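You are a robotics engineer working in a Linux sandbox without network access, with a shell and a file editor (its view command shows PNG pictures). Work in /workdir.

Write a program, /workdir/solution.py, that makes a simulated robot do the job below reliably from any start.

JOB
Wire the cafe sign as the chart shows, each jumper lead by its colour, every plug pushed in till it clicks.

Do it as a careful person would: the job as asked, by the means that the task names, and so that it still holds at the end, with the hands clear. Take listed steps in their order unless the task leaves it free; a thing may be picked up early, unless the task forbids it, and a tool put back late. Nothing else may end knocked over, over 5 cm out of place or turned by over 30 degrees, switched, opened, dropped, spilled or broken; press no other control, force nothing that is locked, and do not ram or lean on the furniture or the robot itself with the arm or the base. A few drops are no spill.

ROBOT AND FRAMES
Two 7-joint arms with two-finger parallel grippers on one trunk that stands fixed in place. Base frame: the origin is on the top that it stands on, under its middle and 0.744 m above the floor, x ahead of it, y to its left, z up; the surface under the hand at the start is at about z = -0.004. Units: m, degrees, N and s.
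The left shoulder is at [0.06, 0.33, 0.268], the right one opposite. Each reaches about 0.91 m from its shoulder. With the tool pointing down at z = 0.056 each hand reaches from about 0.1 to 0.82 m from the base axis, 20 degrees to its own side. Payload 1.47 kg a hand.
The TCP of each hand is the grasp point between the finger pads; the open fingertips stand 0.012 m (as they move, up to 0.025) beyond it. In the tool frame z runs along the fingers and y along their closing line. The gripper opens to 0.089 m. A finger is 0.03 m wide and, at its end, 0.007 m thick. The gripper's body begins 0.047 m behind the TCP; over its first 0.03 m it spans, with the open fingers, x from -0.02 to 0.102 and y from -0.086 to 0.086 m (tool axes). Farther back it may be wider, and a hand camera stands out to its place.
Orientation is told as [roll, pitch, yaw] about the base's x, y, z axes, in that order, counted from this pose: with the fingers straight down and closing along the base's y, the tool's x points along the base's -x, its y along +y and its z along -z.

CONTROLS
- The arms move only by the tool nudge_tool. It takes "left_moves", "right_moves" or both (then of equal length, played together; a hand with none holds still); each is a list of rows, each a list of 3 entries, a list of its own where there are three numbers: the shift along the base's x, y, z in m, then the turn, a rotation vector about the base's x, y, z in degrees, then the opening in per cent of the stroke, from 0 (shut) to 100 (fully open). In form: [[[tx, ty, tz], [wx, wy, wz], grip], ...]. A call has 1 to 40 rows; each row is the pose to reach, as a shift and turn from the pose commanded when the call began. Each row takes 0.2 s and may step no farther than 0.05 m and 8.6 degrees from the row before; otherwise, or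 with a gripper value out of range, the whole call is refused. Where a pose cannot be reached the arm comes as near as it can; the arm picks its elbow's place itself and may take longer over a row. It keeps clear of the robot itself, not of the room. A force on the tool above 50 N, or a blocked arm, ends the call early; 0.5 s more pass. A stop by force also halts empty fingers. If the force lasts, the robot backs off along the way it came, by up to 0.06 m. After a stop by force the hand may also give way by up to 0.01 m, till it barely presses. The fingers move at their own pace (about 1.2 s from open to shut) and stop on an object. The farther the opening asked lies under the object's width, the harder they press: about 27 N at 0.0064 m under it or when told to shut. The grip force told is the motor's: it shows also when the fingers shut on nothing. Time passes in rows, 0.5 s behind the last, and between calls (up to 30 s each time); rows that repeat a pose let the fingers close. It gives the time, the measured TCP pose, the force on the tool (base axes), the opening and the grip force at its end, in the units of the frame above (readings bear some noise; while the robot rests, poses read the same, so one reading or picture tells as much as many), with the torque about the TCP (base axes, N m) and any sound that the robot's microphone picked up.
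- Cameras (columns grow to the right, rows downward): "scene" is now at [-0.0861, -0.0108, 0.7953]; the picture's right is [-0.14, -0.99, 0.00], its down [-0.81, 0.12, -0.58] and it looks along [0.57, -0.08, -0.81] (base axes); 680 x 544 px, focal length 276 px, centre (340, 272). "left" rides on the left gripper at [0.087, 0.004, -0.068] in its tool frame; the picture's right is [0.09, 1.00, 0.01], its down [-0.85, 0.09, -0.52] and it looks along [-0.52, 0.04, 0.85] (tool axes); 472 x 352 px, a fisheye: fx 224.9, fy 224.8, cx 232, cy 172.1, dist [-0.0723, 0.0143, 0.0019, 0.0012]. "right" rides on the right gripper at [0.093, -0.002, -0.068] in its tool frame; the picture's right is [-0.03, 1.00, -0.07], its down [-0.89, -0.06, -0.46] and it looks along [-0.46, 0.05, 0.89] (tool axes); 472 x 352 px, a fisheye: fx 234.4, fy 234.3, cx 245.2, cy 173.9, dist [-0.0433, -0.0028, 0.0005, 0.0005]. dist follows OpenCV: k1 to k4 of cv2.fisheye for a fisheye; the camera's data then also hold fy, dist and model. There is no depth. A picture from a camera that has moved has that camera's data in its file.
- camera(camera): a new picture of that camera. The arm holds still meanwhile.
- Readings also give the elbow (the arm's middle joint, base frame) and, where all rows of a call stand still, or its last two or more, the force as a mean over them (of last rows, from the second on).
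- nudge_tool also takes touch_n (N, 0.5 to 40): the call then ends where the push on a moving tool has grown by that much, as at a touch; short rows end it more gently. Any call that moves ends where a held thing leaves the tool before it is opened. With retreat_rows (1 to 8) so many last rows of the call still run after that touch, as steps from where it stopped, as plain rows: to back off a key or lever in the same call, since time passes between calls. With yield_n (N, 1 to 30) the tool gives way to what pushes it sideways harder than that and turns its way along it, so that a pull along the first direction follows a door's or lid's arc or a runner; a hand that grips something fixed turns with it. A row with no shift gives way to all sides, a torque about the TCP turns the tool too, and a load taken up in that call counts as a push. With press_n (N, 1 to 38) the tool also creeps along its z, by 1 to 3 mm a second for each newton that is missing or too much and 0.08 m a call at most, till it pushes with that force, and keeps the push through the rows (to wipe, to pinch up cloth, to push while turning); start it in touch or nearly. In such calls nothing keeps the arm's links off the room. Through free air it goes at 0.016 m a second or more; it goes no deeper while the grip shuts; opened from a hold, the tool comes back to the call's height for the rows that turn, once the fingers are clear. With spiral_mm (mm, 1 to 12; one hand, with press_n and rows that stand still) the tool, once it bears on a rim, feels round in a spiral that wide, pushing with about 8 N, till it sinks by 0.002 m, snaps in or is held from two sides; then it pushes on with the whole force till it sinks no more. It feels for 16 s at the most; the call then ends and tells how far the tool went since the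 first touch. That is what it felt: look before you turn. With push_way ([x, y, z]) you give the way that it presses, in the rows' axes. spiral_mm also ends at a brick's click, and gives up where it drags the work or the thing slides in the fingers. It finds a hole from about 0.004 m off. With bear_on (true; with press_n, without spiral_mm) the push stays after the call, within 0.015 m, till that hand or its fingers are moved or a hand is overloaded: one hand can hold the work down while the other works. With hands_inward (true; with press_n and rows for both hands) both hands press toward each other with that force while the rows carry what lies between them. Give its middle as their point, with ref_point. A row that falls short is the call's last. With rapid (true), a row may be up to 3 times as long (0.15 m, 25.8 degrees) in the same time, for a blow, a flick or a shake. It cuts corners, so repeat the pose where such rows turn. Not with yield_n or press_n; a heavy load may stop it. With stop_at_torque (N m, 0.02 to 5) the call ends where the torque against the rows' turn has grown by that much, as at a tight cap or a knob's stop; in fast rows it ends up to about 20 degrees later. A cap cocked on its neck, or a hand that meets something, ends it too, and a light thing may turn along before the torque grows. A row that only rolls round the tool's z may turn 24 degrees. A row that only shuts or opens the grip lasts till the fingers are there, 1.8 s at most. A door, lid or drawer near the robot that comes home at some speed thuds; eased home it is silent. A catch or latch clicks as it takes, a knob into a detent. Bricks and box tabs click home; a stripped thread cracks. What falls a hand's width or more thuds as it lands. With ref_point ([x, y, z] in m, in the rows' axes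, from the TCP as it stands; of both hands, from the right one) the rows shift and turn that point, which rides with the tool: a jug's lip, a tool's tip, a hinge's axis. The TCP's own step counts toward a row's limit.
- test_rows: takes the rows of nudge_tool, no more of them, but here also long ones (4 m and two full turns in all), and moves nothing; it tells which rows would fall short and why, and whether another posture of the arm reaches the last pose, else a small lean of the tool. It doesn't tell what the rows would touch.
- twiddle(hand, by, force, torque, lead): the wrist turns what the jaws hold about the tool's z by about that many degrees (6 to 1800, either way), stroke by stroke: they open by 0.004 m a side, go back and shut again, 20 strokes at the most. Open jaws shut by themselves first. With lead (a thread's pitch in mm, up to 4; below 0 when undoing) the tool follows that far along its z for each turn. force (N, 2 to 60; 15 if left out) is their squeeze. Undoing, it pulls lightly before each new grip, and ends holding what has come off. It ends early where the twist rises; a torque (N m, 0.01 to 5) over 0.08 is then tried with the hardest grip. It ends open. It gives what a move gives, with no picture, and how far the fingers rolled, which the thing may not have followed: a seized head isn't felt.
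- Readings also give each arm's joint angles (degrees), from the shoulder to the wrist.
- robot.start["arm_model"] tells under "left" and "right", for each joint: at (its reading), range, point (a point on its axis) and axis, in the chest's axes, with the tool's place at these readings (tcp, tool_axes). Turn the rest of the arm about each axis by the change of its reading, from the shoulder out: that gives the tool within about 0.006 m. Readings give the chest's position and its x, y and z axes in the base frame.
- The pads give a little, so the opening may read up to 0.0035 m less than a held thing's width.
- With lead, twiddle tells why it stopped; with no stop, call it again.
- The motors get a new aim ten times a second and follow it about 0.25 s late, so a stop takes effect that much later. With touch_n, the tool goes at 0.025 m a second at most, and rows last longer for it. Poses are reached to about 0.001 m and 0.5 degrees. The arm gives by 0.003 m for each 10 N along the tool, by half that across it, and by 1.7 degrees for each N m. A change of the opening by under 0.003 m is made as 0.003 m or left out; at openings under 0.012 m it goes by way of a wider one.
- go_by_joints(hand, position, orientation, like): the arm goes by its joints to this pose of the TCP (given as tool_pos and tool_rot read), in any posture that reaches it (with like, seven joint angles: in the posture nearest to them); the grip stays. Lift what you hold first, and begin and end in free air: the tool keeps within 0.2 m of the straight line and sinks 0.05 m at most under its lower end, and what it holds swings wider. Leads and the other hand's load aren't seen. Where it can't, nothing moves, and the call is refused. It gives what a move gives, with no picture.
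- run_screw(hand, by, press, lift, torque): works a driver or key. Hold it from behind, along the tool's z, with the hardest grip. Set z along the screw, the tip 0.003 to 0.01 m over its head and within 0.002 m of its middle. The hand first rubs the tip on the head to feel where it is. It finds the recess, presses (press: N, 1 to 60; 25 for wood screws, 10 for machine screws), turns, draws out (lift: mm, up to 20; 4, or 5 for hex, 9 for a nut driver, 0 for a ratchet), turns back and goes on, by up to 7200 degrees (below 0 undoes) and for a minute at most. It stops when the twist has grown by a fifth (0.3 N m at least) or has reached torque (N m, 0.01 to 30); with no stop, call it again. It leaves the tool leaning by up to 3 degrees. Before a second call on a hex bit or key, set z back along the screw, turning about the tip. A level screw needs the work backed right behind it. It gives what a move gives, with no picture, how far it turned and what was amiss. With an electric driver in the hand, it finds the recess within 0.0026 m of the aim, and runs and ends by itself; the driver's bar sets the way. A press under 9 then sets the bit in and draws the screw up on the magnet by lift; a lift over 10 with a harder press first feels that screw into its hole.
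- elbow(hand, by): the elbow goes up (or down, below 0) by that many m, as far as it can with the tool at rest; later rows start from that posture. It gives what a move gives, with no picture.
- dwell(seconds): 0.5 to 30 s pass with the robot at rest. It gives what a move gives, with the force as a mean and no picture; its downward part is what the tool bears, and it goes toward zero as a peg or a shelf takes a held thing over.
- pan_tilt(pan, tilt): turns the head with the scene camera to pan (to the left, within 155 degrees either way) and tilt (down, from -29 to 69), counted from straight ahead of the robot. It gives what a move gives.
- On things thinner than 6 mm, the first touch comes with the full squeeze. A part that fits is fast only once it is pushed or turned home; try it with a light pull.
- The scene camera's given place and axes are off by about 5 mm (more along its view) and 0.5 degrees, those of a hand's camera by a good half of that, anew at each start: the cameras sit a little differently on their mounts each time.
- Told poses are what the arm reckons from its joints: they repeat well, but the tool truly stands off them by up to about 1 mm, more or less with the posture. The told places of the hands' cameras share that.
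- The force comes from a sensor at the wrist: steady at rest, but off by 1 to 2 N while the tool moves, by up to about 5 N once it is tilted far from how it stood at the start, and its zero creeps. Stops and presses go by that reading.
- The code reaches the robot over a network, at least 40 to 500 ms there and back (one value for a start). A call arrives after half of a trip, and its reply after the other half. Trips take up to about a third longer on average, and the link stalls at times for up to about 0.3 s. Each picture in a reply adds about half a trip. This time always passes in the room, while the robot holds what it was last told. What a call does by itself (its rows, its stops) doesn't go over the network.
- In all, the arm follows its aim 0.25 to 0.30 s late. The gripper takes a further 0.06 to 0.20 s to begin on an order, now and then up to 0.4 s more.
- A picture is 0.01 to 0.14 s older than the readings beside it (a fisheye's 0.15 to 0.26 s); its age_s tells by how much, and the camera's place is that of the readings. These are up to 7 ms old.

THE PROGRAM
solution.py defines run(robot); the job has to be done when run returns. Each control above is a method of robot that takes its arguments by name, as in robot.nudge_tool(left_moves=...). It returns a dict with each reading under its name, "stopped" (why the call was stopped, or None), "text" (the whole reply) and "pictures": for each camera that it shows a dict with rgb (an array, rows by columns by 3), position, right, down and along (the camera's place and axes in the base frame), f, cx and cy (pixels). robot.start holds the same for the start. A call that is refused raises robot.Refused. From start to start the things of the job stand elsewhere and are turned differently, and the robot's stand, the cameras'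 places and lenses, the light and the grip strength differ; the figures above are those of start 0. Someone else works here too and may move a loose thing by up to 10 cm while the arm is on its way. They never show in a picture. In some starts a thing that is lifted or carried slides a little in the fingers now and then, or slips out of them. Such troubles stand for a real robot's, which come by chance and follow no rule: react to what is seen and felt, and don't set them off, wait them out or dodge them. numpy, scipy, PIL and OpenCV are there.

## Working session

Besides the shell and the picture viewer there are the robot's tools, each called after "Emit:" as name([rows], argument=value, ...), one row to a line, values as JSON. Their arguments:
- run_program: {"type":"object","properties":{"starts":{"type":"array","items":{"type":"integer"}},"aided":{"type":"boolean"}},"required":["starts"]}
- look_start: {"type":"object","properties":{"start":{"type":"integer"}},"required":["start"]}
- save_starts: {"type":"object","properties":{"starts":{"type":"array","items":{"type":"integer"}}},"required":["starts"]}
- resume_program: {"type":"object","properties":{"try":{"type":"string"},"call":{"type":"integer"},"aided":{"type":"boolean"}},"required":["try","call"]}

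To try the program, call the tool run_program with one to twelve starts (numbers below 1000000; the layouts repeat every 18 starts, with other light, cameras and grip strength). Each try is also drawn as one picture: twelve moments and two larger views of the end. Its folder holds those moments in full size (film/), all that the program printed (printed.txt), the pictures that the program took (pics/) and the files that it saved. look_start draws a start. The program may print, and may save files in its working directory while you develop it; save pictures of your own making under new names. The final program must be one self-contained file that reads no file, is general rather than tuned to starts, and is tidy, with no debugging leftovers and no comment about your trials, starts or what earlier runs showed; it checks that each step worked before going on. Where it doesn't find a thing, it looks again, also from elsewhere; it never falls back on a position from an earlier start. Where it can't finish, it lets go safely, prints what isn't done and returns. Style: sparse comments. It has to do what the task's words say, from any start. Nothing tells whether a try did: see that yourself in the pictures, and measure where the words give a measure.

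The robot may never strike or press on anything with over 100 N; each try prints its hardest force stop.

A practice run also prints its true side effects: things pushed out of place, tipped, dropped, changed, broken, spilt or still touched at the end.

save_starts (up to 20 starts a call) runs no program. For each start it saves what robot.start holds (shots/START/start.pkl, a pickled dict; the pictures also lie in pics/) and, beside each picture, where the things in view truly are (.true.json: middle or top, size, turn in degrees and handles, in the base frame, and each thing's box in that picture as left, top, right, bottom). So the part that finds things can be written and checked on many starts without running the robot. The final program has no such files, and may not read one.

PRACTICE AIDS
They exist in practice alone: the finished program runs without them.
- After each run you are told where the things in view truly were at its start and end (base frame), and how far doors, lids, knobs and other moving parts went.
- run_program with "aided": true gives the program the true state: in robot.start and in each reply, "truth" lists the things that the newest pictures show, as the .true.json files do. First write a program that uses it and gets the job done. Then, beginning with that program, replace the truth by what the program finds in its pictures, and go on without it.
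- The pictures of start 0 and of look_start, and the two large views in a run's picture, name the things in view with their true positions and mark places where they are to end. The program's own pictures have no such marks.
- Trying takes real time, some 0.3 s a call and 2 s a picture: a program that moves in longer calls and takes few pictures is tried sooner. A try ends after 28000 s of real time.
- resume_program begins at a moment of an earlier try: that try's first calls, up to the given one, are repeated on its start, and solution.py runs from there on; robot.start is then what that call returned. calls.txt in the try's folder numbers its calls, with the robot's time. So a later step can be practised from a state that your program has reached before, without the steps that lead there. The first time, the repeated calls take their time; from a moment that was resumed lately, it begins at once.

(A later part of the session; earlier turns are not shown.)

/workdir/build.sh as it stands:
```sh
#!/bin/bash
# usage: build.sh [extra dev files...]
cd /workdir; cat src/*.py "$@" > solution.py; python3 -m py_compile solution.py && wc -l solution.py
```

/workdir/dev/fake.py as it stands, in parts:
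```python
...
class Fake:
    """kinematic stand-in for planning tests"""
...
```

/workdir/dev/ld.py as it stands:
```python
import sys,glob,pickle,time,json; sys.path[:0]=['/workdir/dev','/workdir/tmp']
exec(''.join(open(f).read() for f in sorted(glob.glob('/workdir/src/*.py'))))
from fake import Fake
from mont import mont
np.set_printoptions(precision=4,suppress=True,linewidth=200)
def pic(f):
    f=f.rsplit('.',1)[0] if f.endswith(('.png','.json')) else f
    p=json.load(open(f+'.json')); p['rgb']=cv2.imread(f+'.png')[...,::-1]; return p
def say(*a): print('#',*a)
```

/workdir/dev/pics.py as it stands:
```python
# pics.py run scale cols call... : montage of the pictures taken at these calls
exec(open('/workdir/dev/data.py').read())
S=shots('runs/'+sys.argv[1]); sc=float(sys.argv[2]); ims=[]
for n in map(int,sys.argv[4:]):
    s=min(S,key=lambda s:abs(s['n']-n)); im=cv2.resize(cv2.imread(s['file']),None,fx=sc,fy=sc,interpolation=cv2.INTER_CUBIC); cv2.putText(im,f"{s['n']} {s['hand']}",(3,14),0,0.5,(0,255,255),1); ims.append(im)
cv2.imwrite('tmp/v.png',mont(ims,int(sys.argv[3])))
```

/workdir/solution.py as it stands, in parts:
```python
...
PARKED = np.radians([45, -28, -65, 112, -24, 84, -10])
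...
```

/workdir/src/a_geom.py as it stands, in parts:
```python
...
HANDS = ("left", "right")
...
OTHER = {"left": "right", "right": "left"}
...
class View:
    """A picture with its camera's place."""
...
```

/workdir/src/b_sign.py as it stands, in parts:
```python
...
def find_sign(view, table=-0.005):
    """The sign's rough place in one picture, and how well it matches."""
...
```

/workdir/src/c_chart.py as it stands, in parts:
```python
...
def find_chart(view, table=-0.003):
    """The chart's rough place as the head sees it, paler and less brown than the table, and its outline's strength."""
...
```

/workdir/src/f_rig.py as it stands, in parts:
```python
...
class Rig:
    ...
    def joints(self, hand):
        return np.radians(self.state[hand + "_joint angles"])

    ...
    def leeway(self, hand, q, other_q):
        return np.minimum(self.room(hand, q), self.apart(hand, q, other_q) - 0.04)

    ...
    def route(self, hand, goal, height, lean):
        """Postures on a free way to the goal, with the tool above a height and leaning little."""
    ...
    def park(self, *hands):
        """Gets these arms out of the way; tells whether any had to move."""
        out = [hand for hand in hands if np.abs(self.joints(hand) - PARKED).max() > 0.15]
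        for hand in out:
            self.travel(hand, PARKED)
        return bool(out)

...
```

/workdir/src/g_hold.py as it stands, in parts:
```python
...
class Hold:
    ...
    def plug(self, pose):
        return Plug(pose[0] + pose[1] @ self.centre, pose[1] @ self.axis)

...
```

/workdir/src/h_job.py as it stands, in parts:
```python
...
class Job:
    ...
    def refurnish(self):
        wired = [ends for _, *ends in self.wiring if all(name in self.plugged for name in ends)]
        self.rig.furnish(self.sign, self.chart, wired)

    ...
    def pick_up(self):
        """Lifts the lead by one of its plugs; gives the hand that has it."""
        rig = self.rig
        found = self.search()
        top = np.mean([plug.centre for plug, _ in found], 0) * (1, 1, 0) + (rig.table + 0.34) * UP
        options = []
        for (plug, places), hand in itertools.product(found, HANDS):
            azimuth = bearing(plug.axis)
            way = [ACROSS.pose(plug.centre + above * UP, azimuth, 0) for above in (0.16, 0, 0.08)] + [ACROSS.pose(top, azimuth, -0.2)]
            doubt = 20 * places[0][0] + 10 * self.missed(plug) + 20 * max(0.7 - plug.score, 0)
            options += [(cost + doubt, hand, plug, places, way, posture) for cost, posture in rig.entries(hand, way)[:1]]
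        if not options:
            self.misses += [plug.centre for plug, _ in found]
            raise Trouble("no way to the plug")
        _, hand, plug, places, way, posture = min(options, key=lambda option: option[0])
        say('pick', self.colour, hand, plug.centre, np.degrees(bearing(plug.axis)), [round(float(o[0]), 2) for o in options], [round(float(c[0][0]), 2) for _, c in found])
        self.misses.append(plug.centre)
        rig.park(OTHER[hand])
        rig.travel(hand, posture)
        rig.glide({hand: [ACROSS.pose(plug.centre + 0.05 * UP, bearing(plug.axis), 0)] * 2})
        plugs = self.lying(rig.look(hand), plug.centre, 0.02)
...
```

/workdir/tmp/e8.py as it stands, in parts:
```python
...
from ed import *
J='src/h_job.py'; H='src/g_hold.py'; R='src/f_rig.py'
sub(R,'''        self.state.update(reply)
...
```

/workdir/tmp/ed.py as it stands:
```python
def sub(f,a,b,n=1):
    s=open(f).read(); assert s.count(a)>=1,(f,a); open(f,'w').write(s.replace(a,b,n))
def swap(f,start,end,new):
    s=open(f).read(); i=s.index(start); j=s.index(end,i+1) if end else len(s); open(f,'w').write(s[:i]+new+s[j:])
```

```bash
cd /workdir && python3 dev/pics.py 029_start18006 1.5 2 513 571; grep -A30 'colour white' runs/029_start18006/trace.txt | grep -v lying | cut -c1-150
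```

```text
# colour white
504 t=913.6 go_by_joints left  [0.5277, 0.3698, 0.281] [14.9, -18.7, -141.1] F[-0.6, 0.0, -0.1] op 0.0271 g0.1 q[94, -44, -85, 102, -20, 83, 54] dq 2.
505 t=915.4 go_by_joints left  [0.4776, 0.4816, 0.3069] [12.2, -3.8, -158.2] F[-0.2, 0.1, 0.1] op 0.0271 g0.1 q[68, -34, -75, 107, -20, 83, 21] dq 2.6
506 t=917.0 go_by_joints left  [0.4074, 0.5676, 0.3064] [1.8, -1.9, -176.7] F[-0.5, -0.1, 0.4] op 0.0271 g0.0 q[42, -26, -64, 112, -22, 83, -12] dq 2.
507 t=918.8 go_by_joints right  [0.422, 0.0939, 0.2579] [22.0, -27.0, -79.6] F[-0.2, -0.3, -1.6] op 0.0269 g0.1 q[64, 19, -2, 92, -34, 78, -33] dq 1.2
508 t=920.4 go_by_joints right  [0.4622, -0.0127, 0.2733] [30.2, -9.3, -120.9] F[-0.2, -0.2, -1.2] op 0.0269 g0.0 q[60, 8, -8, 103, -31, 75, -1] dq 1.
509 t=922.1 go_by_joints right  [0.4735, -0.1205, 0.2754] [26.4, 8.4, -160.9] F[-0.1, 0.0, -1.4] op 0.0269 g0.1 q[54, -3, -14, 115, -30, 72, 33] dq 2.
510 t=923.8 go_by_joints right  [0.4579, -0.2154, 0.2636] [13.5, 17.7, 155.3] F[-0.1, -0.1, -1.3] op 0.0269 g0.1 q[45, -13, -16, 126, -28, 70, 67] dq 
511 t=925.4 go_by_joints right  [0.4213, -0.2903, 0.2396] [-0.3, 15.0, 109.8] F[0.0, -0.1, -1.3] op 0.0269 g0.0 q[35, -24, -18, 138, -24, 66, 99] dq 2
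512 t=926.7 dwell None 
513 t=None camera right 
514 t=933.9 go_by_joints right  [0.4419, -0.3738, 0.2775] [4.3, 8.4, 132.7] F[-0.2, -0.1, -1.5] op 0.0269 g0.1 q[34, -24, -30, 129, -22, 71, 61] dq 4.
515 t=935.7 go_by_joints right  [0.4377, -0.4699, 0.3006] [3.1, 1.7, 154.7] F[-0.1, -0.3, -1.1] op 0.0269 g0.1 q[38, -25, -47, 121, -22, 77, 24] dq 3.
516 t=937.4 go_by_joints right  [0.4073, -0.5684, 0.306] [-1.9, -2.3, 176.6] F[-0.3, 0.2, -1.2] op 0.0269 g0.0 q[43, -26, -64, 112, -22, 83, -11] dq 1
517 t=939.0 go_by_joints left  [0.4674, 0.4492, 0.33] [-3.6, 2.5, -159.4] F[0.0, -0.1, 0.5] op 0.0271 g0.0 q[40, -19, -46, 113, -18, 79, 20] dq 2.1
518 t=940.9 go_by_joints left  [0.4914, 0.3135, 0.3248] [-3.8, 7.3, -142.8] F[0.2, -0.2, 0.5] op 0.0271 g0.1 q[41, -14, -31, 114, -15, 76, 52] dq 0.8
519 t=942.6 go_by_joints left  [0.4752, 0.1758, 0.2939] [-1.7, 9.5, -126.3] F[0.3, -0.2, 0.5] op 0.0271 g0.0 q[45, -8, -18, 115, -13, 73, 84] dq 2.8
520 t=944.4 go_by_joints left  [0.4151, 0.0518, 0.2462] [0.2, 9.1, -109.8] F[0.2, 0.0, 0.3] op 0.0271 g0.0 q[50, -2, -8, 116, -9, 70, 116] dq 8.3
521 t=945.7 dwell None 
522 t=None camera left 
# trouble no way to the plug
523 t=951.9 dwell None 
```

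View /workdir/tmp/v.png

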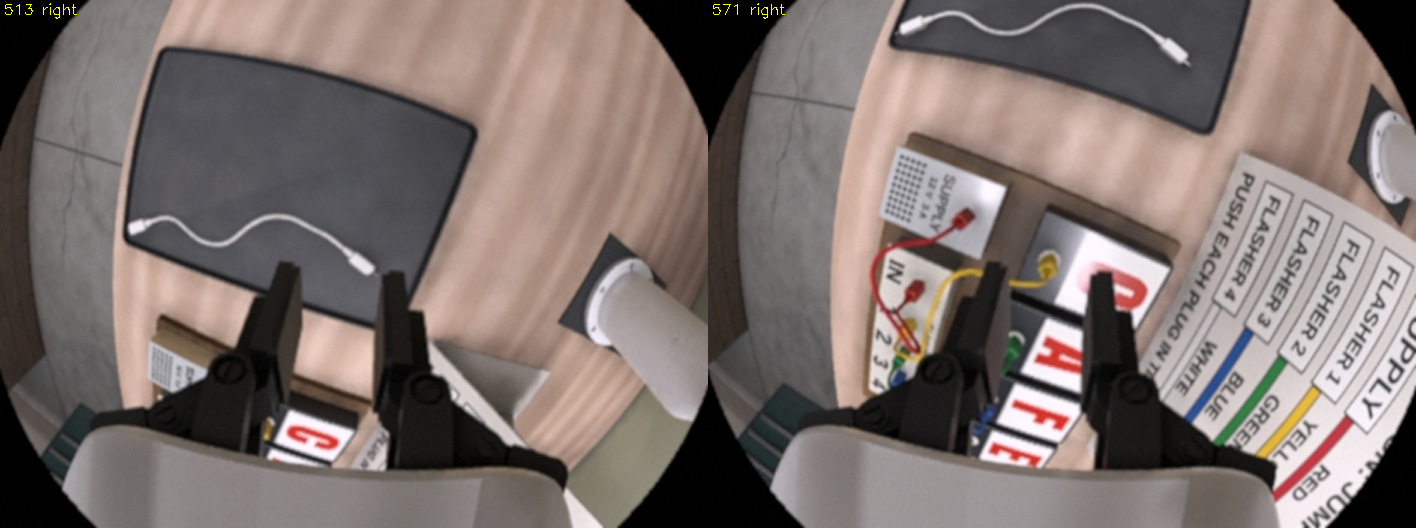

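Emit:
save_starts(starts=[36000,36001,36002,36003,36004,36005,36006,36007,36008,36009,36010,36011,36012,36013,36014,36015,36016,36017,36018,36019])

```text
shots/36000: start.pkl, pics/000_scene.true.json, pics/000_right.true.json, pics/000_left.true.json
shots/36001: start.pkl, pics/000_scene.true.json, pics/000_right.true.json, pics/000_left.true.json
shots/36002: start.pkl, pics/000_scene.true.json, pics/000_right.true.json, pics/000_left.true.json
shots/36003: start.pkl, pics/000_scene.true.json, pics/000_right.true.json, pics/000_left.true.json
shots/36004: start.pkl, pics/000_scene.true.json, pics/000_right.true.json, pics/000_left.true.json
shots/36005: start.pkl, pics/000_scene.true.json, pics/000_right.true.json, pics/000_left.true.json
shots/36006: start.pkl, pics/000_scene.true.json, pics/000_right.true.json, pics/000_left.true.json
shots/36007: start.pkl, pics/000_scene.true.json, pics/000_right.true.json, pics/000_left.true.json
shots/36008: start.pkl, pics/000_scene.true.json, pics/000_right.true.json, pics/000_left.true.json
shots/36009: start.pkl, pics/000_scene.true.json, pics/000_right.true.json, pics/000_left.true.json
shots/36010: start.pkl, pics/000_scene.true.json, pics/000_right.true.json, pics/000_left.true.json
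shots/36011: start.pkl, pics/000_scene.true.json, pics/000_right.true.json, pics/000_left.true.json
shots/36012: start.pkl, pics/000_scene.true.json, pics/000_right.true.json, pics/000_left.true.json
shots/36013: start.pkl, pics/000_scene.true.json, pics/000_right.true.json, pics/000_left.true.json
shots/36014: start.pkl, pics/000_scene.true.json, pics/000_right.true.json, pics/000_left.true.json
shots/36015: start.pkl, pics/000_scene.true.json, pics/000_right.true.json, pics/000_left.true.json
shots/36016: start.pkl, pics/000_scene.true.json, pics/000_right.true.json, pics/000_left.true.json
shots/36017: start.pkl, pics/000_scene.true.json, pics/000_right.true.json, pics/000_left.true.json
shots/36018: start.pkl, pics/000_scene.true.json, pics/000_right.true.json, pics/000_left.true.json
shots/36019: start.pkl, pics/000_scene.true.json, pics/000_right.true.json, pics/000_left.true.json
```

Emit:
save_starts(starts=[36020,36021,36022,36023,36024,36025,36026,36027,36028,36029,36030,36031,36032,36033,36034,36035,36036,36037,36038,36039])

```text
shots/36020: start.pkl, pics/000_scene.true.json, pics/000_right.true.json, pics/000_left.true.json
shots/36021: start.pkl, pics/000_scene.true.json, pics/000_right.true.json, pics/000_left.true.json
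shots/36022: start.pkl, pics/000_scene.true.json, pics/000_right.true.json, pics/000_left.true.json
shots/36023: start.pkl, pics/000_scene.true.json, pics/000_right.true.json, pics/000_left.true.json
shots/36024: start.pkl, pics/000_scene.true.json, pics/000_right.true.json, pics/000_left.true.json
shots/36025: start.pkl, pics/000_scene.true.json, pics/000_right.true.json, pics/000_left.true.json
shots/36026: start.pkl, pics/000_scene.true.json, pics/000_right.true.json, pics/000_left.true.json
shots/36027: start.pkl, pics/000_scene.true.json, pics/000_right.true.json, pics/000_left.true.json
shots/36028: start.pkl, pics/000_scene.true.json, pics/000_right.true.json, pics/000_left.true.json
shots/36029: start.pkl, pics/000_scene.true.json, pics/000_right.true.json, pics/000_left.true.json
shots/36030: start.pkl, pics/000_scene.true.json, pics/000_right.true.json, pics/000_left.true.json
shots/36031: start.pkl, pics/000_scene.true.json, pics/000_right.true.json, pics/000_left.true.json
shots/36032: start.pkl, pics/000_scene.true.json, pics/000_right.true.json, pics/000_left.true.json
shots/36033: start.pkl, pics/000_scene.true.json, pics/000_right.true.json, pics/000_left.true.json
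shots/36034: start.pkl, pics/000_scene.true.json, pics/000_right.true.json, pics/000_left.true.json
shots/36035: start.pkl, pics/000_scene.true.json, pics/000_right.true.json, pics/000_left.true.json
shots/36036: start.pkl, pics/000_scene.true.json, pics/000_right.true.json, pics/000_left.true.json
shots/36037: start.pkl, pics/000_scene.true.json, pics/000_right.true.json, pics/000_left.true.json
shots/36038: start.pkl, pics/000_scene.true.json, pics/000_right.true.json, pics/000_left.true.json
shots/36039: start.pkl, pics/000_scene.true.json, pics/000_right.true.json, pics/000_left.true.json
```

Emit:
save_starts(starts=[36040,36041,36042,36043,36044,36045,36046,36047,36048,36049,36050,36051,36052,36053,36054,36055,36056,36057,36058,36059])

```text
shots/36040: start.pkl, pics/000_scene.true.json, pics/000_right.true.json, pics/000_left.true.json
shots/36041: start.pkl, pics/000_scene.true.json, pics/000_right.true.json, pics/000_left.true.json
shots/36042: start.pkl, pics/000_scene.true.json, pics/000_right.true.json, pics/000_left.true.json
shots/36043: start.pkl, pics/000_scene.true.json, pics/000_right.true.json, pics/000_left.true.json
shots/36044: start.pkl, pics/000_scene.true.json, pics/000_right.true.json, pics/000_left.true.json
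shots/36045: start.pkl, pics/000_scene.true.json, pics/000_right.true.json, pics/000_left.true.json
shots/36046: start.pkl, pics/000_scene.true.json, pics/000_right.true.json, pics/000_left.true.json
shots/36047: start.pkl, pics/000_scene.true.json, pics/000_right.true.json, pics/000_left.true.json
shots/36048: start.pkl, pics/000_scene.true.json, pics/000_right.true.json, pics/000_left.true.json
shots/36049: start.pkl, pics/000_scene.true.json, pics/000_right.true.json, pics/000_left.true.json
shots/36050: start.pkl, pics/000_scene.true.json, pics/000_right.true.json, pics/000_left.true.json
shots/36051: start.pkl, pics/000_scene.true.json, pics/000_right.true.json, pics/000_left.true.json
shots/36052: start.pkl, pics/000_scene.true.json, pics/000_right.true.json, pics/000_left.true.json
shots/36053: start.pkl, pics/000_scene.true.json, pics/000_right.true.json, pics/000_left.true.json
shots/36054: start.pkl, pics/000_scene.true.json, pics/000_right.true.json, pics/000_left.true.json
shots/36055: start.pkl, pics/000_scene.true.json, pics/000_right.true.json, pics/000_left.true.json
shots/36056: start.pkl, pics/000_scene.true.json, pics/000_right.true.json, pics/000_left.true.json
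shots/36057: start.pkl, pics/000_scene.true.json, pics/000_right.true.json, pics/000_left.true.json
shots/36058: start.pkl, pics/000_scene.true.json, pics/000_right.true.json, pics/000_left.true.json
shots/36059: start.pkl, pics/000_scene.true.json, pics/000_right.true.json, pics/000_left.true.json
```

Emit:
save_starts(starts=[36060,36061,36062,36063,36064,36065,36066,36067,36068,36069,36070,36071,36072,36073,36074,36075,36076,36077,36078,36079])

```text
shots/36060: start.pkl, pics/000_scene.true.json, pics/000_right.true.json, pics/000_left.true.json
shots/36061: start.pkl, pics/000_scene.true.json, pics/000_right.true.json, pics/000_left.true.json
shots/36062: start.pkl, pics/000_scene.true.json, pics/000_right.true.json, pics/000_left.true.json
shots/36063: start.pkl, pics/000_scene.true.json, pics/000_right.true.json, pics/000_left.true.json
shots/36064: start.pkl, pics/000_scene.true.json, pics/000_right.true.json, pics/000_left.true.json
shots/36065: start.pkl, pics/000_scene.true.json, pics/000_right.true.json, pics/000_left.true.json
shots/36066: start.pkl, pics/000_scene.true.json, pics/000_right.true.json, pics/000_left.true.json
shots/36067: start.pkl, pics/000_scene.true.json, pics/000_right.true.json, pics/000_left.true.json
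shots/36068: start.pkl, pics/000_scene.true.json, pics/000_right.true.json, pics/000_left.true.json
shots/36069: start.pkl, pics/000_scene.true.json, pics/000_right.true.json, pics/000_left.true.json
shots/36070: start.pkl, pics/000_scene.true.json, pics/000_right.true.json, pics/000_left.true.json
shots/36071: start.pkl, pics/000_scene.true.json, pics/000_right.true.json, pics/000_left.true.json
shots/36072: start.pkl, pics/000_scene.true.json, pics/000_right.true.json, pics/000_left.true.json
shots/36073: start.pkl, pics/000_scene.true.json, pics/000_right.true.json, pics/000_left.true.json
shots/36074: start.pkl, pics/000_scene.true.json, pics/000_right.true.json, pics/000_left.true.json
shots/36075: start.pkl, pics/000_scene.true.json, pics/000_right.true.json, pics/000_left.true.json
shots/36076: start.pkl, pics/000_scene.true.json, pics/000_right.true.json, pics/000_left.true.json
shots/36077: start.pkl, pics/000_scene.true.json, pics/000_right.true.json, pics/000_left.true.json
shots/36078: start.pkl, pics/000_scene.true.json, pics/000_right.true.json, pics/000_left.true.json
shots/36079: start.pkl, pics/000_scene.true.json, pics/000_right.true.json, pics/000_left.true.json
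```

```bash
cd /workdir && python3 - <<'E'
import sys; sys.path.insert(0,'tmp')
from ed import *
f='src/h_job.py'
sub(f,'top = np.mean([plug.centre for plug, _ in found], 0)','top = np.mean([plug.centre - 0.1 * plug.axis for plug, _ in found], 0)')
sub(f,'self.misses += [plug.centre for plug, _ in found]','self.misses += [plug.centre for plug, _ in found] * 3')
E
cat > dev/t_start.py <<'E'
exec(open('/workdir/dev/ld.py').read())
import os
N=sorted(map(int,os.listdir('shots')),key=lambda n:(n%18,n))
for n in N[int(sys.argv[1])::2]:
    f=Fake(globals(),n); f.st['stopped']=None; job=Job(f); rig=job.rig; sc=View(f.start['pictures']['scene']); job.sign,m=find_sign(sc); job.chart,o=find_chart(sc); job.refurnish(); s=''
    for h in HANDS:
        q=rig.joints(h); t=time.time()
        try:
            c=rig.route(h,PARKED,rig.table+0.2,1.5); Q=np.vstack([np.linspace(a,b,30) for a,b in zip(c,c[1:])]); r=rig.leeway(h,Q,rig.joints(OTHER[h]))
            if len(c)>2 or r.min()<0.005 or q[0]<0: s+=f' {h} q{np.degrees(q).round().astype(int).tolist()} legs {len(c)-1} room {r[0]*1e3:.0f}>{r.min()*1e3:.0f} {time.time()-t:.0f}s'
            rig.park(h)
        except Trouble as e: s+=f' !!{e}'
    print(n%18,n,f"S {job.sign.origin[0]*1e3:.0f},{job.sign.origin[1]*1e3:.0f},{np.degrees(job.sign.yaw):.0f}:{m*100:.0f} C {job.chart.origin[0]*1e3:.0f},{job.chart.origin[1]*1e3:.0f},{np.degrees(job.chart.yaw):.0f}:{o*100:.0f}",s,flush=True)
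E
export OMP_NUM_THREADS=1 OPENBLAS_NUM_THREADS=1; time (python3 dev/t_start.py 0 > tmp/o0 & python3 dev/t_start.py 1 > tmp/o1; wait); python3 - <<'E'
import re,numpy as np
L=[l.rstrip() for f in('tmp/o0','tmp/o1') for l in open('/workdir/'+f)]
R=[(int(l.split()[0]),np.array([float(x) for x in re.split('[,:]',l.split()[3]+','+l.split()[5])]),l) for l in L]
print(len(R))
for k,v,l in sorted(R,key=lambda r:r[0]):
    d=abs(v-np.median([w for j,w,_ in R if j==k],0))
    if d[[0,1,4,5]].max()>15 or d[[2,6]].max()>2 or v[3]<65 or v[7]<65 or len(l.split())>6: print(l,'| dev',d[[0,1,2,4,5,6]].astype(int).tolist())
E
```

```text
116
1 18001 S 474,-28,6:89 C 298,-24,4:85 | dev [16, 6, 0, 8, 4, 0]
4 36022 S 474,-2,-9:84 C 286,16,-12:76 | dev [0, 18, 0, 0, 12, 0]
6 36006 S 450,119,2:83 C 282,24,5:86  right q[-105, -26, 95, 112, 28, 68, 160] legs 2 room 63>1 3s | dev [9, 0, 0, 8, 0, 0]
6 18006 S 450,116,2:78 C 286,20,5:71  right q[-33, 35, 46, 82, -26, 74, -165] legs 1 room 1>1 0s | dev [9, 3, 0, 12, 4, 0]
6 36024 S 441,128,2:85 C 274,36,5:93  left q[14, -25, 1, 133, 0, 72, -165] legs 1 room -9>-9 0s | dev [0, 9, 0, 0, 12, 0]
6 36060 S 453,125,2:80 C 282,32,5:85  left q[10, -29, 2, 126, 1, 84, -169] legs 1 room -7>-7 0s | dev [12, 6, 0, 8, 8, 0]
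7 36007 S 436,-15,-7:71 C 262,-28,0:91 | dev [20, 3, 0, 12, 8, 0]
10 18010 S 506,-28,-2:82 C 298,-8,2:69  left q[-45, 34, 96, 108, -34, 78, -120] legs 2 room 1>-3 6s | dev [12, 1, 0, 10, 0, 0]
14 36014 S 476,9,6:79 C 274,-20,8:70  right q[-24, -16, 6, 125, 2, 71, 162] legs 1 room -15>-15 0s | dev [1, 4, 0, 6, 0, 0]
14 36050 S 494,14,6:80 C 294,-20,7:83 | dev [16, 0, 0, 14, 0, 0]
14 36032 S 484,19,6:81 C 282,-12,8:90  right q[-24, -10, 6, 113, 1, 77, 162] legs 1 room -6>-6 0s | dev [6, 5, 0, 2, 8, 0]
16 36016 S 460,-131,-15:85 C 286,-48,-4:86  right q[14, -12, -32, 121, -7, 69, 164] legs 1 room 2>2 0s | dev [1, 9, 0, 0, 6, 0]
real	2m57.064s
user	5m42.263s
sys	0m0.906s
```

```bash
cd /workdir && ./build.sh dev/hooks.py
```

```text
1805 solution.py
```

Emit:
run_program(starts=[18010,36006,36024,36014,36032,36007,36050,36022,18001,36003])

```text
start 18010: the program ran to its end; ended at 1043 s after 645 calls; force stops 0; side effects: none; picture: runs/034_start18010/film.png
truly, at the start (base frame, m): red jumper lead middle [0.447, -0.387, -0.002]; red jumper plug middle [0.568, -0.371, 0.002], turned 93.0 degrees; red jumper plug middle [0.354, -0.358, 0.002], turned 27.0 degrees; yellow jumper lead middle [0.451, 0.363, -0.002]; yellow jumper plug middle [0.562, 0.425, 0.002], turned 123.0 degrees; yellow jumper plug middle [0.341, 0.318, 0.002], turned 122.0 degrees; green jumper lead middle [0.431, -0.443, -0.002]; green jumper plug middle [0.554, -0.417, 0.002], turned 123.0 degrees; green jumper plug middle [0.32, -0.408, 0.002], turned 72.0 degrees; blue jumper lead middle [0.453, 0.274, -0.002]; blue jumper plug middle [0.563, 0.336, 0.002], turned 140.0 degrees; blue jumper plug middle [0.332, 0.275, 0.002], turned 81.0 degrees; white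 jumper lead middle [0.425, -0.3, -0.002]; white jumper plug middle [0.55, -0.293, 0.002], turned 98.0 degrees; white jumper plug middle [0.309, -0.277, 0.002], turned 87.0 degrees; cafe sign board middle [0.493, -0.028, 0.015], turned 89.0 degrees
truly, at the end (base frame, m): red jumper lead middle [0.567, -0.134, 0.115]; red jumper plug middle [0.539, -0.171, 0.051], turned 28.0 degrees; red jumper plug middle [0.565, -0.089, 0.052], turned 14.0 degrees; yellow jumper lead middle [0.516, -0.105, 0.096]; yellow jumper plug middle [0.566, -0.044, 0.052], turned 90.0 degrees; yellow jumper plug middle [0.46, -0.159, 0.052], turned -179.0 degrees; green jumper lead middle [0.512, -0.053, 0.108]; green jumper plug middle [0.462, -0.071, 0.051], turned -74.0 degrees; green jumper plug middle [0.567, -0.004, 0.051], turned -16.0 degrees; blue jumper lead middle [0.52, 0.027, 0.11]; blue jumper plug middle [0.568, 0.035, 0.051], turned 98.0 degrees; blue jumper plug middle [0.464, 0.017, 0.051], turned 150.0 degrees; white jumper lead middle [0.515, 0.097, 0.113]; white jumper plug middle [0.466, 0.105, 0.052], turned -73.0 degrees; white jumper plug middle [0.568, 0.073, 0.052], turned -61.0 degrees; black parts tray middle [0.436, -0.364, -0.002], turned 89.0 degrees

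start 36006: the program ran to its end; ended at 1006 s after 616 calls; force stops 0; side effects: none; picture: runs/034_start36006/film.png
truly, at the start (base frame, m): red jumper lead middle [0.471, -0.278, 0.003]; red jumper plug middle [0.589, -0.236, 0.007], turned 111.0 degrees; red jumper plug middle [0.359, -0.269, 0.007], turned 57.0 degrees; yellow jumper lead middle [0.432, 0.533, 0.003]; yellow jumper plug middle [0.523, 0.484, 0.007], turned 22.0 degrees; yellow jumper plug middle [0.308, 0.526, 0.007], turned 95.0 degrees; green jumper lead middle [0.515, -0.298, 0.003]; green jumper plug middle [0.632, -0.297, 0.007], turned 75.0 degrees; green jumper plug middle [0.413, -0.365, 0.007], turned 151.0 degrees; blue jumper lead middle [0.385, 0.431, 0.004]; blue jumper plug middle [0.508, 0.431, 0.007], turned 115.0 degrees; blue jumper plug middle [0.296, 0.504, 0.007], turned 58.0 degrees; white jumper lead middle [0.516, -0.216, 0.003]; white jumper plug middle [0.636, -0.169, 0.007], turned 127.0 degrees; white jumper plug middle [0.392, -0.237, 0.007], turned 75.0 degrees; black parts tray middle [0.502, -0.272, 0.004], turned 96.0 degrees
truly, at the end (base frame, m): red jumper lead middle [0.501, 0.023, 0.124]; red jumper plug middle [0.492, -0.023, 0.057], turned -22.0 degrees; red jumper plug middle [0.514, 0.061, 0.058], turned 15.0 degrees; yellow jumper lead middle [0.464, 0.044, 0.112]; yellow jumper plug middle [0.513, 0.107, 0.057], turned 119.0 degrees; yellow jumper plug middle [0.412, -0.015, 0.057], turned 172.0 degrees; green jumper lead middle [0.465, 0.12, 0.121]; green jumper plug middle [0.41, 0.074, 0.058], turned -31.0 degrees; green jumper plug middle [0.512, 0.146, 0.057], turned -105.0 degrees; blue jumper lead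 middle [0.459, 0.156, 0.107]; blue jumper plug middle [0.511, 0.185, 0.057], turned 93.0 degrees; blue jumper plug middle [0.408, 0.163, 0.057], turned 150.0 degrees; white jumper lead middle [0.456, 0.247, 0.117]; white jumper plug middle [0.511, 0.225, 0.057], turned 135.0 degrees; white jumper plug middle [0.406, 0.251, 0.057], turned 74.0 degrees; beige parts tray middle [0.405, 0.481, 0.004], turned 81.0 degrees

start 36024: the program ran to its end; ended at 1021 s after 634 calls; force stops 0; side effects: none; picture: runs/034_start36024/film.png
truly, at the start (base frame, m): red jumper lead middle [0.471, -0.278, 0.003]; red jumper plug middle [0.589, -0.236, 0.007], turned 111.0 degrees; red jumper plug middle [0.359, -0.269, 0.007], turned 57.0 degrees; yellow jumper lead middle [0.432, 0.533, 0.003]; yellow jumper plug middle [0.523, 0.484, 0.007], turned 22.0 degrees; yellow jumper plug middle [0.308, 0.526, 0.007], turned 95.0 degrees; green jumper lead middle [0.515, -0.298, 0.003]; green jumper plug middle [0.632, -0.297, 0.007], turned 75.0 degrees; green jumper plug middle [0.413, -0.365, 0.007], turned 151.0 degrees; blue jumper lead middle [0.385, 0.431, 0.004]; blue jumper plug middle [0.508, 0.431, 0.007], turned 115.0 degrees; blue jumper plug middle [0.296, 0.504, 0.007], turned 58.0 degrees; white jumper lead middle [0.516, -0.216, 0.003]; white jumper plug middle [0.636, -0.169, 0.007], turned 127.0 degrees; white jumper plug middle [0.392, -0.237, 0.007], turned 75.0 degrees; cafe sign board middle [0.439, 0.119, 0.02], turned 91.0 degrees
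truly, at the end (base frame, m): red jumper lead middle [0.498, 0.021, 0.122]; red jumper plug middle [0.492, -0.023, 0.058], turned -17.0 degrees; red jumper plug middle [0.514, 0.06, 0.057], turned 17.0 degrees; yellow jumper lead middle [0.467, 0.036, 0.112]; yellow jumper plug middle [0.513, 0.106, 0.058], turned 149.0 degrees; yellow jumper plug middle [0.412, -0.015, 0.057], turned 134.0 degrees; green jumper lead middle [0.464, 0.122, 0.122]; green jumper plug middle [0.512, 0.146, 0.057], turned 31.0 degrees; green jumper plug middle [0.41, 0.074, 0.057], turned -120.0 degrees; blue jumper lead middle [0.459, 0.155, 0.109]; blue jumper plug middle [0.512, 0.186, 0.057], turned 117.0 degrees; blue jumper plug middle [0.408, 0.163, 0.057], turned 150.0 degrees; white jumper lead middle [0.457, 0.247, 0.118]; white jumper plug middle [0.51, 0.225, 0.058], turned 135.0 degrees; white jumper plug middle [0.406, 0.251, 0.058], turned 75.0 degrees; beige parts tray middle [0.405, 0.481, 0.004], turned 81.0 degrees
green: the plug sits badly in the fingers

start 36014: the program ran to its end; ended at 955 s after 593 calls; force stops 0; side effects: none; picture: runs/034_start36014/film.png
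truly, at the start (base frame, m): red jumper lead middle [0.47, -0.418, 0.007]; red jumper plug middle [0.588, -0.374, 0.009], turned 138.0 degrees; red jumper plug middle [0.348, -0.4, 0.009], turned 71.0 degrees; yellow jumper lead middle [0.408, 0.327, 0.005]; yellow jumper plug middle [0.508, 0.403, 0.009], turned 131.0 degrees; yellow jumper plug middle [0.301, 0.316, 0.009], turned 67.0 degrees; green jumper lead middle [0.473, -0.425, 0.005]; green jumper plug middle [0.583, -0.441, 0.009], turned 65.0 degrees; green jumper plug middle [0.354, -0.437, 0.009], turned 92.0 degrees; blue jumper lead middle [0.407, 0.284, 0.005]; blue jumper plug middle [0.511, 0.264, 0.009], turned 33.0 degrees; blue jumper plug middle [0.286, 0.253, 0.009], turned 104.0 degrees; white jumper lead middle [0.461, -0.334, 0.005]; white jumper plug middle [0.585, -0.302, 0.009], turned 105.0 degrees; white jumper plug middle [0.341, -0.336, 0.009], turned 78.0 degrees; black parts tray middle [0.479, -0.36, 0.006], turned 93.0 degrees
truly, at the end (base frame, m): red jumper lead middle [0.549, -0.088, 0.127]; red jumper plug middle [0.541, -0.126, 0.059], turned 29.0 degrees; red jumper plug middle [0.556, -0.041, 0.059], turned 29.0 degrees; yellow jumper lead middle [0.507, -0.061, 0.112]; yellow jumper plug middle [0.551, 0.004, 0.059], turned 76.0 degrees; yellow jumper plug middle [0.461, -0.124, 0.06], turned 155.0 degrees; green jumper lead middle [0.501, 0.017, 0.123]; green jumper plug middle [0.547, 0.044, 0.059], turned 75.0 degrees; green jumper plug middle [0.451, -0.036, 0.059], turned 165.0 degrees; blue jumper lead middle [0.499, 0.063, 0.117]; blue jumper plug middle [0.542, 0.083, 0.059], turned 60.0 degrees; blue jumper plug middle [0.441, 0.052, 0.059], turned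 150.0 degrees; white jumper lead middle [0.495, 0.135, 0.128]; white jumper plug middle [0.432, 0.14, 0.059], turned -30.0 degrees; white jumper plug middle [0.538, 0.122, 0.059], turned -120.0 degrees; black parts tray middle [0.479, -0.36, 0.006], turned 93.0 degrees

start 36032: the program ran to its end; ended at 1084 s after 624 calls; force stops 0; side effects: none; picture: runs/034_start36032/film.png
truly, at the start (base frame, m): red jumper lead middle [0.47, -0.418, 0.007]; red jumper plug middle [0.588, -0.374, 0.009], turned 138.0 degrees; red jumper plug middle [0.348, -0.4, 0.009], turned 71.0 degrees; yellow jumper lead middle [0.408, 0.327, 0.005]; yellow jumper plug middle [0.508, 0.403, 0.009], turned 131.0 degrees; yellow jumper plug middle [0.301, 0.316, 0.009], turned 67.0 degrees; green jumper lead middle [0.473, -0.425, 0.005]; green jumper plug middle [0.583, -0.441, 0.009], turned 65.0 degrees; green jumper plug middle [0.354, -0.437, 0.009], turned 92.0 degrees; blue jumper lead middle [0.407, 0.284, 0.005]; blue jumper plug middle [0.511, 0.264, 0.009], turned 33.0 degrees; blue jumper plug middle [0.286, 0.253, 0.009], turned 104.0 degrees; white jumper lead middle [0.461, -0.334, 0.005]; white jumper plug middle [0.585, -0.302, 0.009], turned 105.0 degrees; white jumper plug middle [0.341, -0.336, 0.009], turned 78.0 degrees; cafe sign board middle [0.476, 0.011, 0.022], turned 96.0 degrees
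truly, at the end (base frame, m): red jumper lead middle [0.542, -0.082, 0.119]; red jumper plug middle [0.541, -0.126, 0.059], turned -7.0 degrees; red jumper plug middle [0.556, -0.041, 0.059], turned -2.0 degrees; yellow jumper lead middle [0.507, -0.066, 0.117]; yellow jumper plug middle [0.551, 0.005, 0.06], turned 133.0 degrees; yellow jumper plug middle [0.461, -0.124, 0.06], turned -165.0 degrees; green jumper lead middle [0.501, 0.017, 0.123]; green jumper plug middle [0.547, 0.044, 0.059], turned 75.0 degrees; green jumper plug middle [0.451, -0.036, 0.06], turned 164.0 degrees; blue jumper lead middle [0.499, 0.064, 0.118]; blue jumper plug middle [0.542, 0.083, 0.059], turned 60.0 degrees; blue jumper plug middle [0.441, 0.052, 0.06], turned 149.0 degrees; white jumper lead middle [0.491, 0.135, 0.128]; white jumper plug middle [0.432, 0.14, 0.059], turned -30.0 degrees; white jumper plug middle [0.538, 0.123, 0.059], turned -120.0 degrees; black parts tray middle [0.479, -0.36, 0.006], turned 93.0 degrees

start 36007: the program ran to its end; ended at 1190 s after 642 calls; force stops 0; side effects: none; picture: runs/034_start36007/film.png
truly, at the start (base frame, m): red jumper lead middle [0.434, -0.425, 0.003]; red jumper plug middle [0.558, -0.433, 0.006], turned 83.0 degrees; red jumper plug middle [0.316, -0.4, 0.006], turned 68.0 degrees; yellow jumper lead middle [0.457, 0.382, 0.003]; yellow jumper plug middle [0.533, 0.349, 0.006], turned 28.0 degrees; yellow jumper plug middle [0.351, 0.327, 0.006], turned 126.0 degrees; green jumper lead middle [0.409, -0.476, 0.003]; green jumper plug middle [0.531, -0.487, 0.006], turned 76.0 degrees; green jumper plug middle [0.29, -0.459, 0.006], turned 58.0 degrees; blue jumper lead middle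 [0.419, 0.257, 0.003]; blue jumper plug middle [0.531, 0.314, 0.006], turned 137.0 degrees; blue jumper plug middle [0.316, 0.282, 0.006], turned 31.0 degrees; white jumper lead middle [0.414, -0.36, 0.003]; white jumper plug middle [0.534, -0.318, 0.006], turned 126.0 degrees; white jumper plug middle [0.295, -0.349, 0.006], turned 86.0 degrees; cafe sign board middle [0.449, -0.02, 0.018], turned 82.0 degrees
truly, at the end (base frame, m): red jumper lead middle [0.49, -0.124, 0.12]; red jumper plug middle [0.477, -0.16, 0.052], turned 14.0 degrees; red jumper plug middle [0.51, -0.085, 0.053], turned 13.0 degrees; yellow jumper lead middle [0.459, -0.097, 0.109]; yellow jumper plug middle [0.405, -0.14, 0.053], turned -46.0 degrees; yellow jumper plug middle [0.516, -0.043, 0.054], turned -31.0 degrees; green jumper lead middle [0.475, -0.027, 0.12]; green jumper plug middle [0.416, -0.058, 0.053], turned -30.0 degrees; green jumper plug middle [0.521, -0.006, 0.054], turned -120.0 degrees; blue jumper lead middle [0.465, 0.007, 0.11]; blue jumper plug middle [0.526, 0.031, 0.053], turned 150.0 degrees; blue jumper plug middle [0.427, 0.025, 0.053], turned 78.0 degrees; white jumper lead middle [0.471, 0.082, 0.114]; white jumper plug middle [0.438, 0.108, 0.053], turned -87.0 degrees; white jumper plug middle [0.53, 0.067, 0.053], turned -84.0 degrees; black parts tray middle [0.432, -0.415, 0.003], turned 95.0 degrees
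blue: the plug sits badly in the fingers

start 36050: the program ran to its end; ended at 987 s after 628 calls; force stops 0; side effects: none; picture: runs/034_start36050/film.png
truly, at the start (base frame, m): red jumper lead middle [0.47, -0.418, 0.007]; red jumper plug middle [0.588, -0.374, 0.009], turned 138.0 degrees; red jumper plug middle [0.348, -0.4, 0.009], turned 71.0 degrees; yellow jumper lead middle [0.408, 0.327, 0.005]; yellow jumper plug middle [0.508, 0.403, 0.009], turned 131.0 degrees; yellow jumper plug middle [0.301, 0.316, 0.009], turned 67.0 degrees; green jumper lead middle [0.473, -0.425, 0.005]; green jumper plug middle [0.583, -0.441, 0.009], turned 65.0 degrees; green jumper plug middle [0.354, -0.437, 0.009], turned 92.0 degrees; blue jumper lead middle [0.407, 0.284, 0.005]; blue jumper plug middle [0.511, 0.264, 0.009], turned 33.0 degrees; blue jumper plug middle [0.286, 0.253, 0.009], turned 104.0 degrees; white jumper lead middle [0.461, -0.334, 0.005]; white jumper plug middle [0.585, -0.302, 0.009], turned 105.0 degrees; white jumper plug middle [0.341, -0.336, 0.009], turned 78.0 degrees; cafe sign board middle [0.476, 0.011, 0.022], turned 96.0 degrees
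truly, at the end (base frame, m): red jumper lead middle [0.545, -0.082, 0.122]; red jumper plug middle [0.541, -0.126, 0.059], turned -6.0 degrees; red jumper plug middle [0.556, -0.041, 0.059], turned -1.0 degrees; yellow jumper lead middle [0.507, -0.061, 0.11]; yellow jumper plug middle [0.551, 0.005, 0.059], turned 75.0 degrees; yellow jumper plug middle [0.461, -0.124, 0.059], turned 150.0 degrees; green jumper lead middle [0.5, 0.013, 0.122]; green jumper plug middle [0.451, -0.036, 0.059], turned -15.0 degrees; green jumper plug middle [0.547, 0.044, 0.059], turned -105.0 degrees; blue jumper lead middle [0.499, 0.065, 0.116]; blue jumper plug middle [0.542, 0.084, 0.059], turned 60.0 degrees; blue jumper plug middle [0.441, 0.052, 0.059], turned 150.0 degrees; white jumper lead middle [0.478, 0.113, 0.12]; white jumper plug middle [0.432, 0.14, 0.059], turned -91.0 degrees; white jumper plug middle [0.538, 0.122, 0.06], turned -120.0 degrees; black parts tray middle [0.479, -0.36, 0.006], turned 93.0 degrees

start 36022: the program ran to its end; ended at 1460 s after 885 calls; force stops 0; side effects: none; picture: runs/034_start36022/film.png
truly, at the start (base frame, m): red jumper lead middle [0.385, -0.349, 0.001]; red jumper plug middle [0.5, -0.381, 0.004], turned 62.0 degrees; red jumper plug middle [0.258, -0.374, 0.004], turned 116.0 degrees; yellow jumper lead middle [0.467, 0.395, 0.001]; yellow jumper plug middle [0.586, 0.368, 0.004], turned 89.0 degrees; yellow jumper plug middle [0.347, 0.43, 0.004], turned 76.0 degrees; green jumper lead middle [0.38, -0.403, 0.001]; green jumper plug middle [0.499, -0.426, 0.004], turned 67.0 degrees; green jumper plug middle [0.254, -0.403, 0.004], turned 88.0 degrees; blue jumper lead middle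 [0.457, 0.272, 0.001]; blue jumper plug middle [0.575, 0.232, 0.004], turned 71.0 degrees; blue jumper plug middle [0.359, 0.336, 0.004], turned 42.0 degrees; white jumper lead middle [0.402, -0.297, 0.001]; white jumper plug middle [0.496, -0.356, 0.004], turned 39.0 degrees; white jumper plug middle [0.279, -0.32, 0.004], turned 115.0 degrees; cafe sign board middle [0.472, -0.018, 0.018], turned 80.0 degrees
truly, at the end (base frame, m): red jumper lead middle [0.512, -0.104, 0.116]; red jumper plug middle [0.5, -0.146, 0.055], turned 7.0 degrees; red jumper plug middle [0.539, -0.069, 0.055], turned -4.0 degrees; yellow jumper lead middle [0.484, -0.081, 0.11]; yellow jumper plug middle [0.548, -0.024, 0.055], turned 158.0 degrees; yellow jumper plug middle [0.424, -0.121, 0.054], turned 128.0 degrees; green jumper lead middle [0.504, -0.009, 0.119]; green jumper plug middle [0.441, -0.034, 0.055], turned -33.0 degrees; green jumper plug middle [0.555, 0.014, 0.054], turned -121.0 degrees; blue jumper lead middle [0.509, 0.042, 0.113]; blue jumper plug middle [0.457, 0.052, 0.055], turned -46.0 degrees; blue jumper plug middle [0.563, 0.053, 0.054], turned -75.0 degrees; white jumper lead middle [0.525, 0.1, 0.118]; white jumper plug middle [0.474, 0.139, 0.055], turned -30.0 degrees; white jumper plug middle [0.57, 0.091, 0.054], turned -120.0 degrees; black parts tray middle [0.392, -0.35, 0.001], turned 83.0 degrees

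start 18001: the program ran to its end; ended at 1128 s after 632 calls; force stops 0; side effects: none; picture: runs/034_start18001/film.png
truly, at the start (base frame, m): red jumper lead middle [0.465, -0.393, -0.001]; red jumper plug middle [0.588, -0.348, 0.003], turned 124.0 degrees; red jumper plug middle [0.341, -0.408, 0.003], turned 112.0 degrees; yellow jumper lead middle [0.422, 0.359, -0.001]; yellow jumper plug middle [0.546, 0.371, 0.003], turned 85.0 degrees; yellow jumper plug middle [0.305, 0.38, 0.003], turned 71.0 degrees; green jumper lead middle [0.5, -0.428, -0.001]; green jumper plug middle [0.613, -0.413, 0.003], turned 91.0 degrees; green jumper plug middle [0.39, -0.46, 0.003], turned 106.0 degrees; blue jumper lead middle [0.404, 0.274, -0.001]; blue jumper plug middle [0.531, 0.29, 0.003], turned 111.0 degrees; blue jumper plug middle [0.29, 0.276, 0.003], turned 123.0 degrees; white jumper lead middle [0.462, -0.312, -0.001]; white jumper plug middle [0.583, -0.296, 0.003], turned 72.0 degrees; white jumper plug middle [0.341, -0.342, 0.003], turned 98.0 degrees; cafe sign board middle [0.484, -0.034, 0.016], turned 96.0 degrees
truly, at the end (base frame, m): red jumper lead middle [0.553, -0.135, 0.112]; red jumper plug middle [0.548, -0.17, 0.052], turned -31.0 degrees; red jumper plug middle [0.564, -0.085, 0.053], turned 29.0 degrees; yellow jumper lead middle [0.52, -0.113, 0.109]; yellow jumper plug middle [0.559, -0.04, 0.053], turned 117.0 degrees; yellow jumper plug middle [0.47, -0.168, 0.052], turned 145.0 degrees; green jumper lead middle [0.508, -0.033, 0.113]; green jumper plug middle [0.555, -0.001, 0.052], turned 74.0 degrees; green jumper plug middle [0.46, -0.081, 0.052], turned 164.0 degrees; blue jumper lead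 middle [0.511, 0.017, 0.103]; blue jumper plug middle [0.551, 0.037, 0.052], turned -15.0 degrees; blue jumper plug middle [0.451, 0.007, 0.053], turned 118.0 degrees; white jumper lead middle [0.499, 0.087, 0.121]; white jumper plug middle [0.441, 0.094, 0.052], turned -61.0 degrees; white jumper plug middle [0.546, 0.076, 0.053], turned -120.0 degrees; black parts tray middle [0.464, -0.385, -0.001], turned 100.0 degrees
blue: the plug sits badly in the fingers

start 36003: the program ran to its end; ended at 1090 s after 610 calls; force stops 0; side effects: none; picture: runs/034_start36003/film.png
truly, at the start (base frame, m): red jumper lead middle [0.461, -0.445, 0.003]; red jumper plug middle [0.588, -0.454, 0.007], turned 101.0 degrees; red jumper plug middle [0.362, -0.378, 0.007], turned 40.0 degrees; yellow jumper lead middle [0.471, 0.395, 0.003]; yellow jumper plug middle [0.576, 0.399, 0.007], turned 49.0 degrees; yellow jumper plug middle [0.374, 0.316, 0.007], turned 131.0 degrees; green jumper lead middle [0.467, -0.47, 0.003]; green jumper plug middle [0.594, -0.493, 0.007], turned 81.0 degrees; green jumper plug middle [0.342, -0.468, 0.007], turned 115.0 degrees; blue jumper lead middle [0.464, 0.282, 0.003]; blue jumper plug middle [0.587, 0.329, 0.007], turned 126.0 degrees; blue jumper plug middle [0.337, 0.282, 0.007], turned 87.0 degrees; white jumper lead middle [0.463, -0.352, 0.003]; white jumper plug middle [0.581, -0.387, 0.007], turned 70.0 degrees; white jumper plug middle [0.335, -0.353, 0.007], turned 100.0 degrees; wiring chart middle [0.202, -0.033, 0.129], turned 94.0 degrees
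truly, at the end (base frame, m): red jumper lead middle [0.547, -0.115, 0.121]; red jumper plug middle [0.54, -0.16, 0.056], turned -1.0 degrees; red jumper plug middle [0.566, -0.078, 0.056], turned -1.0 degrees; yellow jumper lead middle [0.515, -0.088, 0.116]; yellow jumper plug middle [0.567, -0.032, 0.056], turned 75.0 degrees; yellow jumper plug middle [0.462, -0.147, 0.056], turned -150.0 degrees; green jumper lead middle [0.513, -0.045, 0.113]; green jumper plug middle [0.464, -0.06, 0.057], turned -106.0 degrees; green jumper plug middle [0.569, 0.007, 0.056], turned -15.0 degrees; blue jumper lead middle [0.522, 0.033, 0.117]; blue jumper plug middle [0.57, 0.046, 0.057], turned 93.0 degrees; blue jumper plug middle [0.466, 0.029, 0.056], turned 150.0 degrees; white jumper lead middle [0.53, 0.097, 0.124]; white jumper plug middle [0.469, 0.116, 0.057], turned -30.0 degrees; white jumper plug middle [0.571, 0.085, 0.056], turned -120.0 degrees; black parts tray middle [0.473, -0.408, 0.004], turned 83.0 degrees
```

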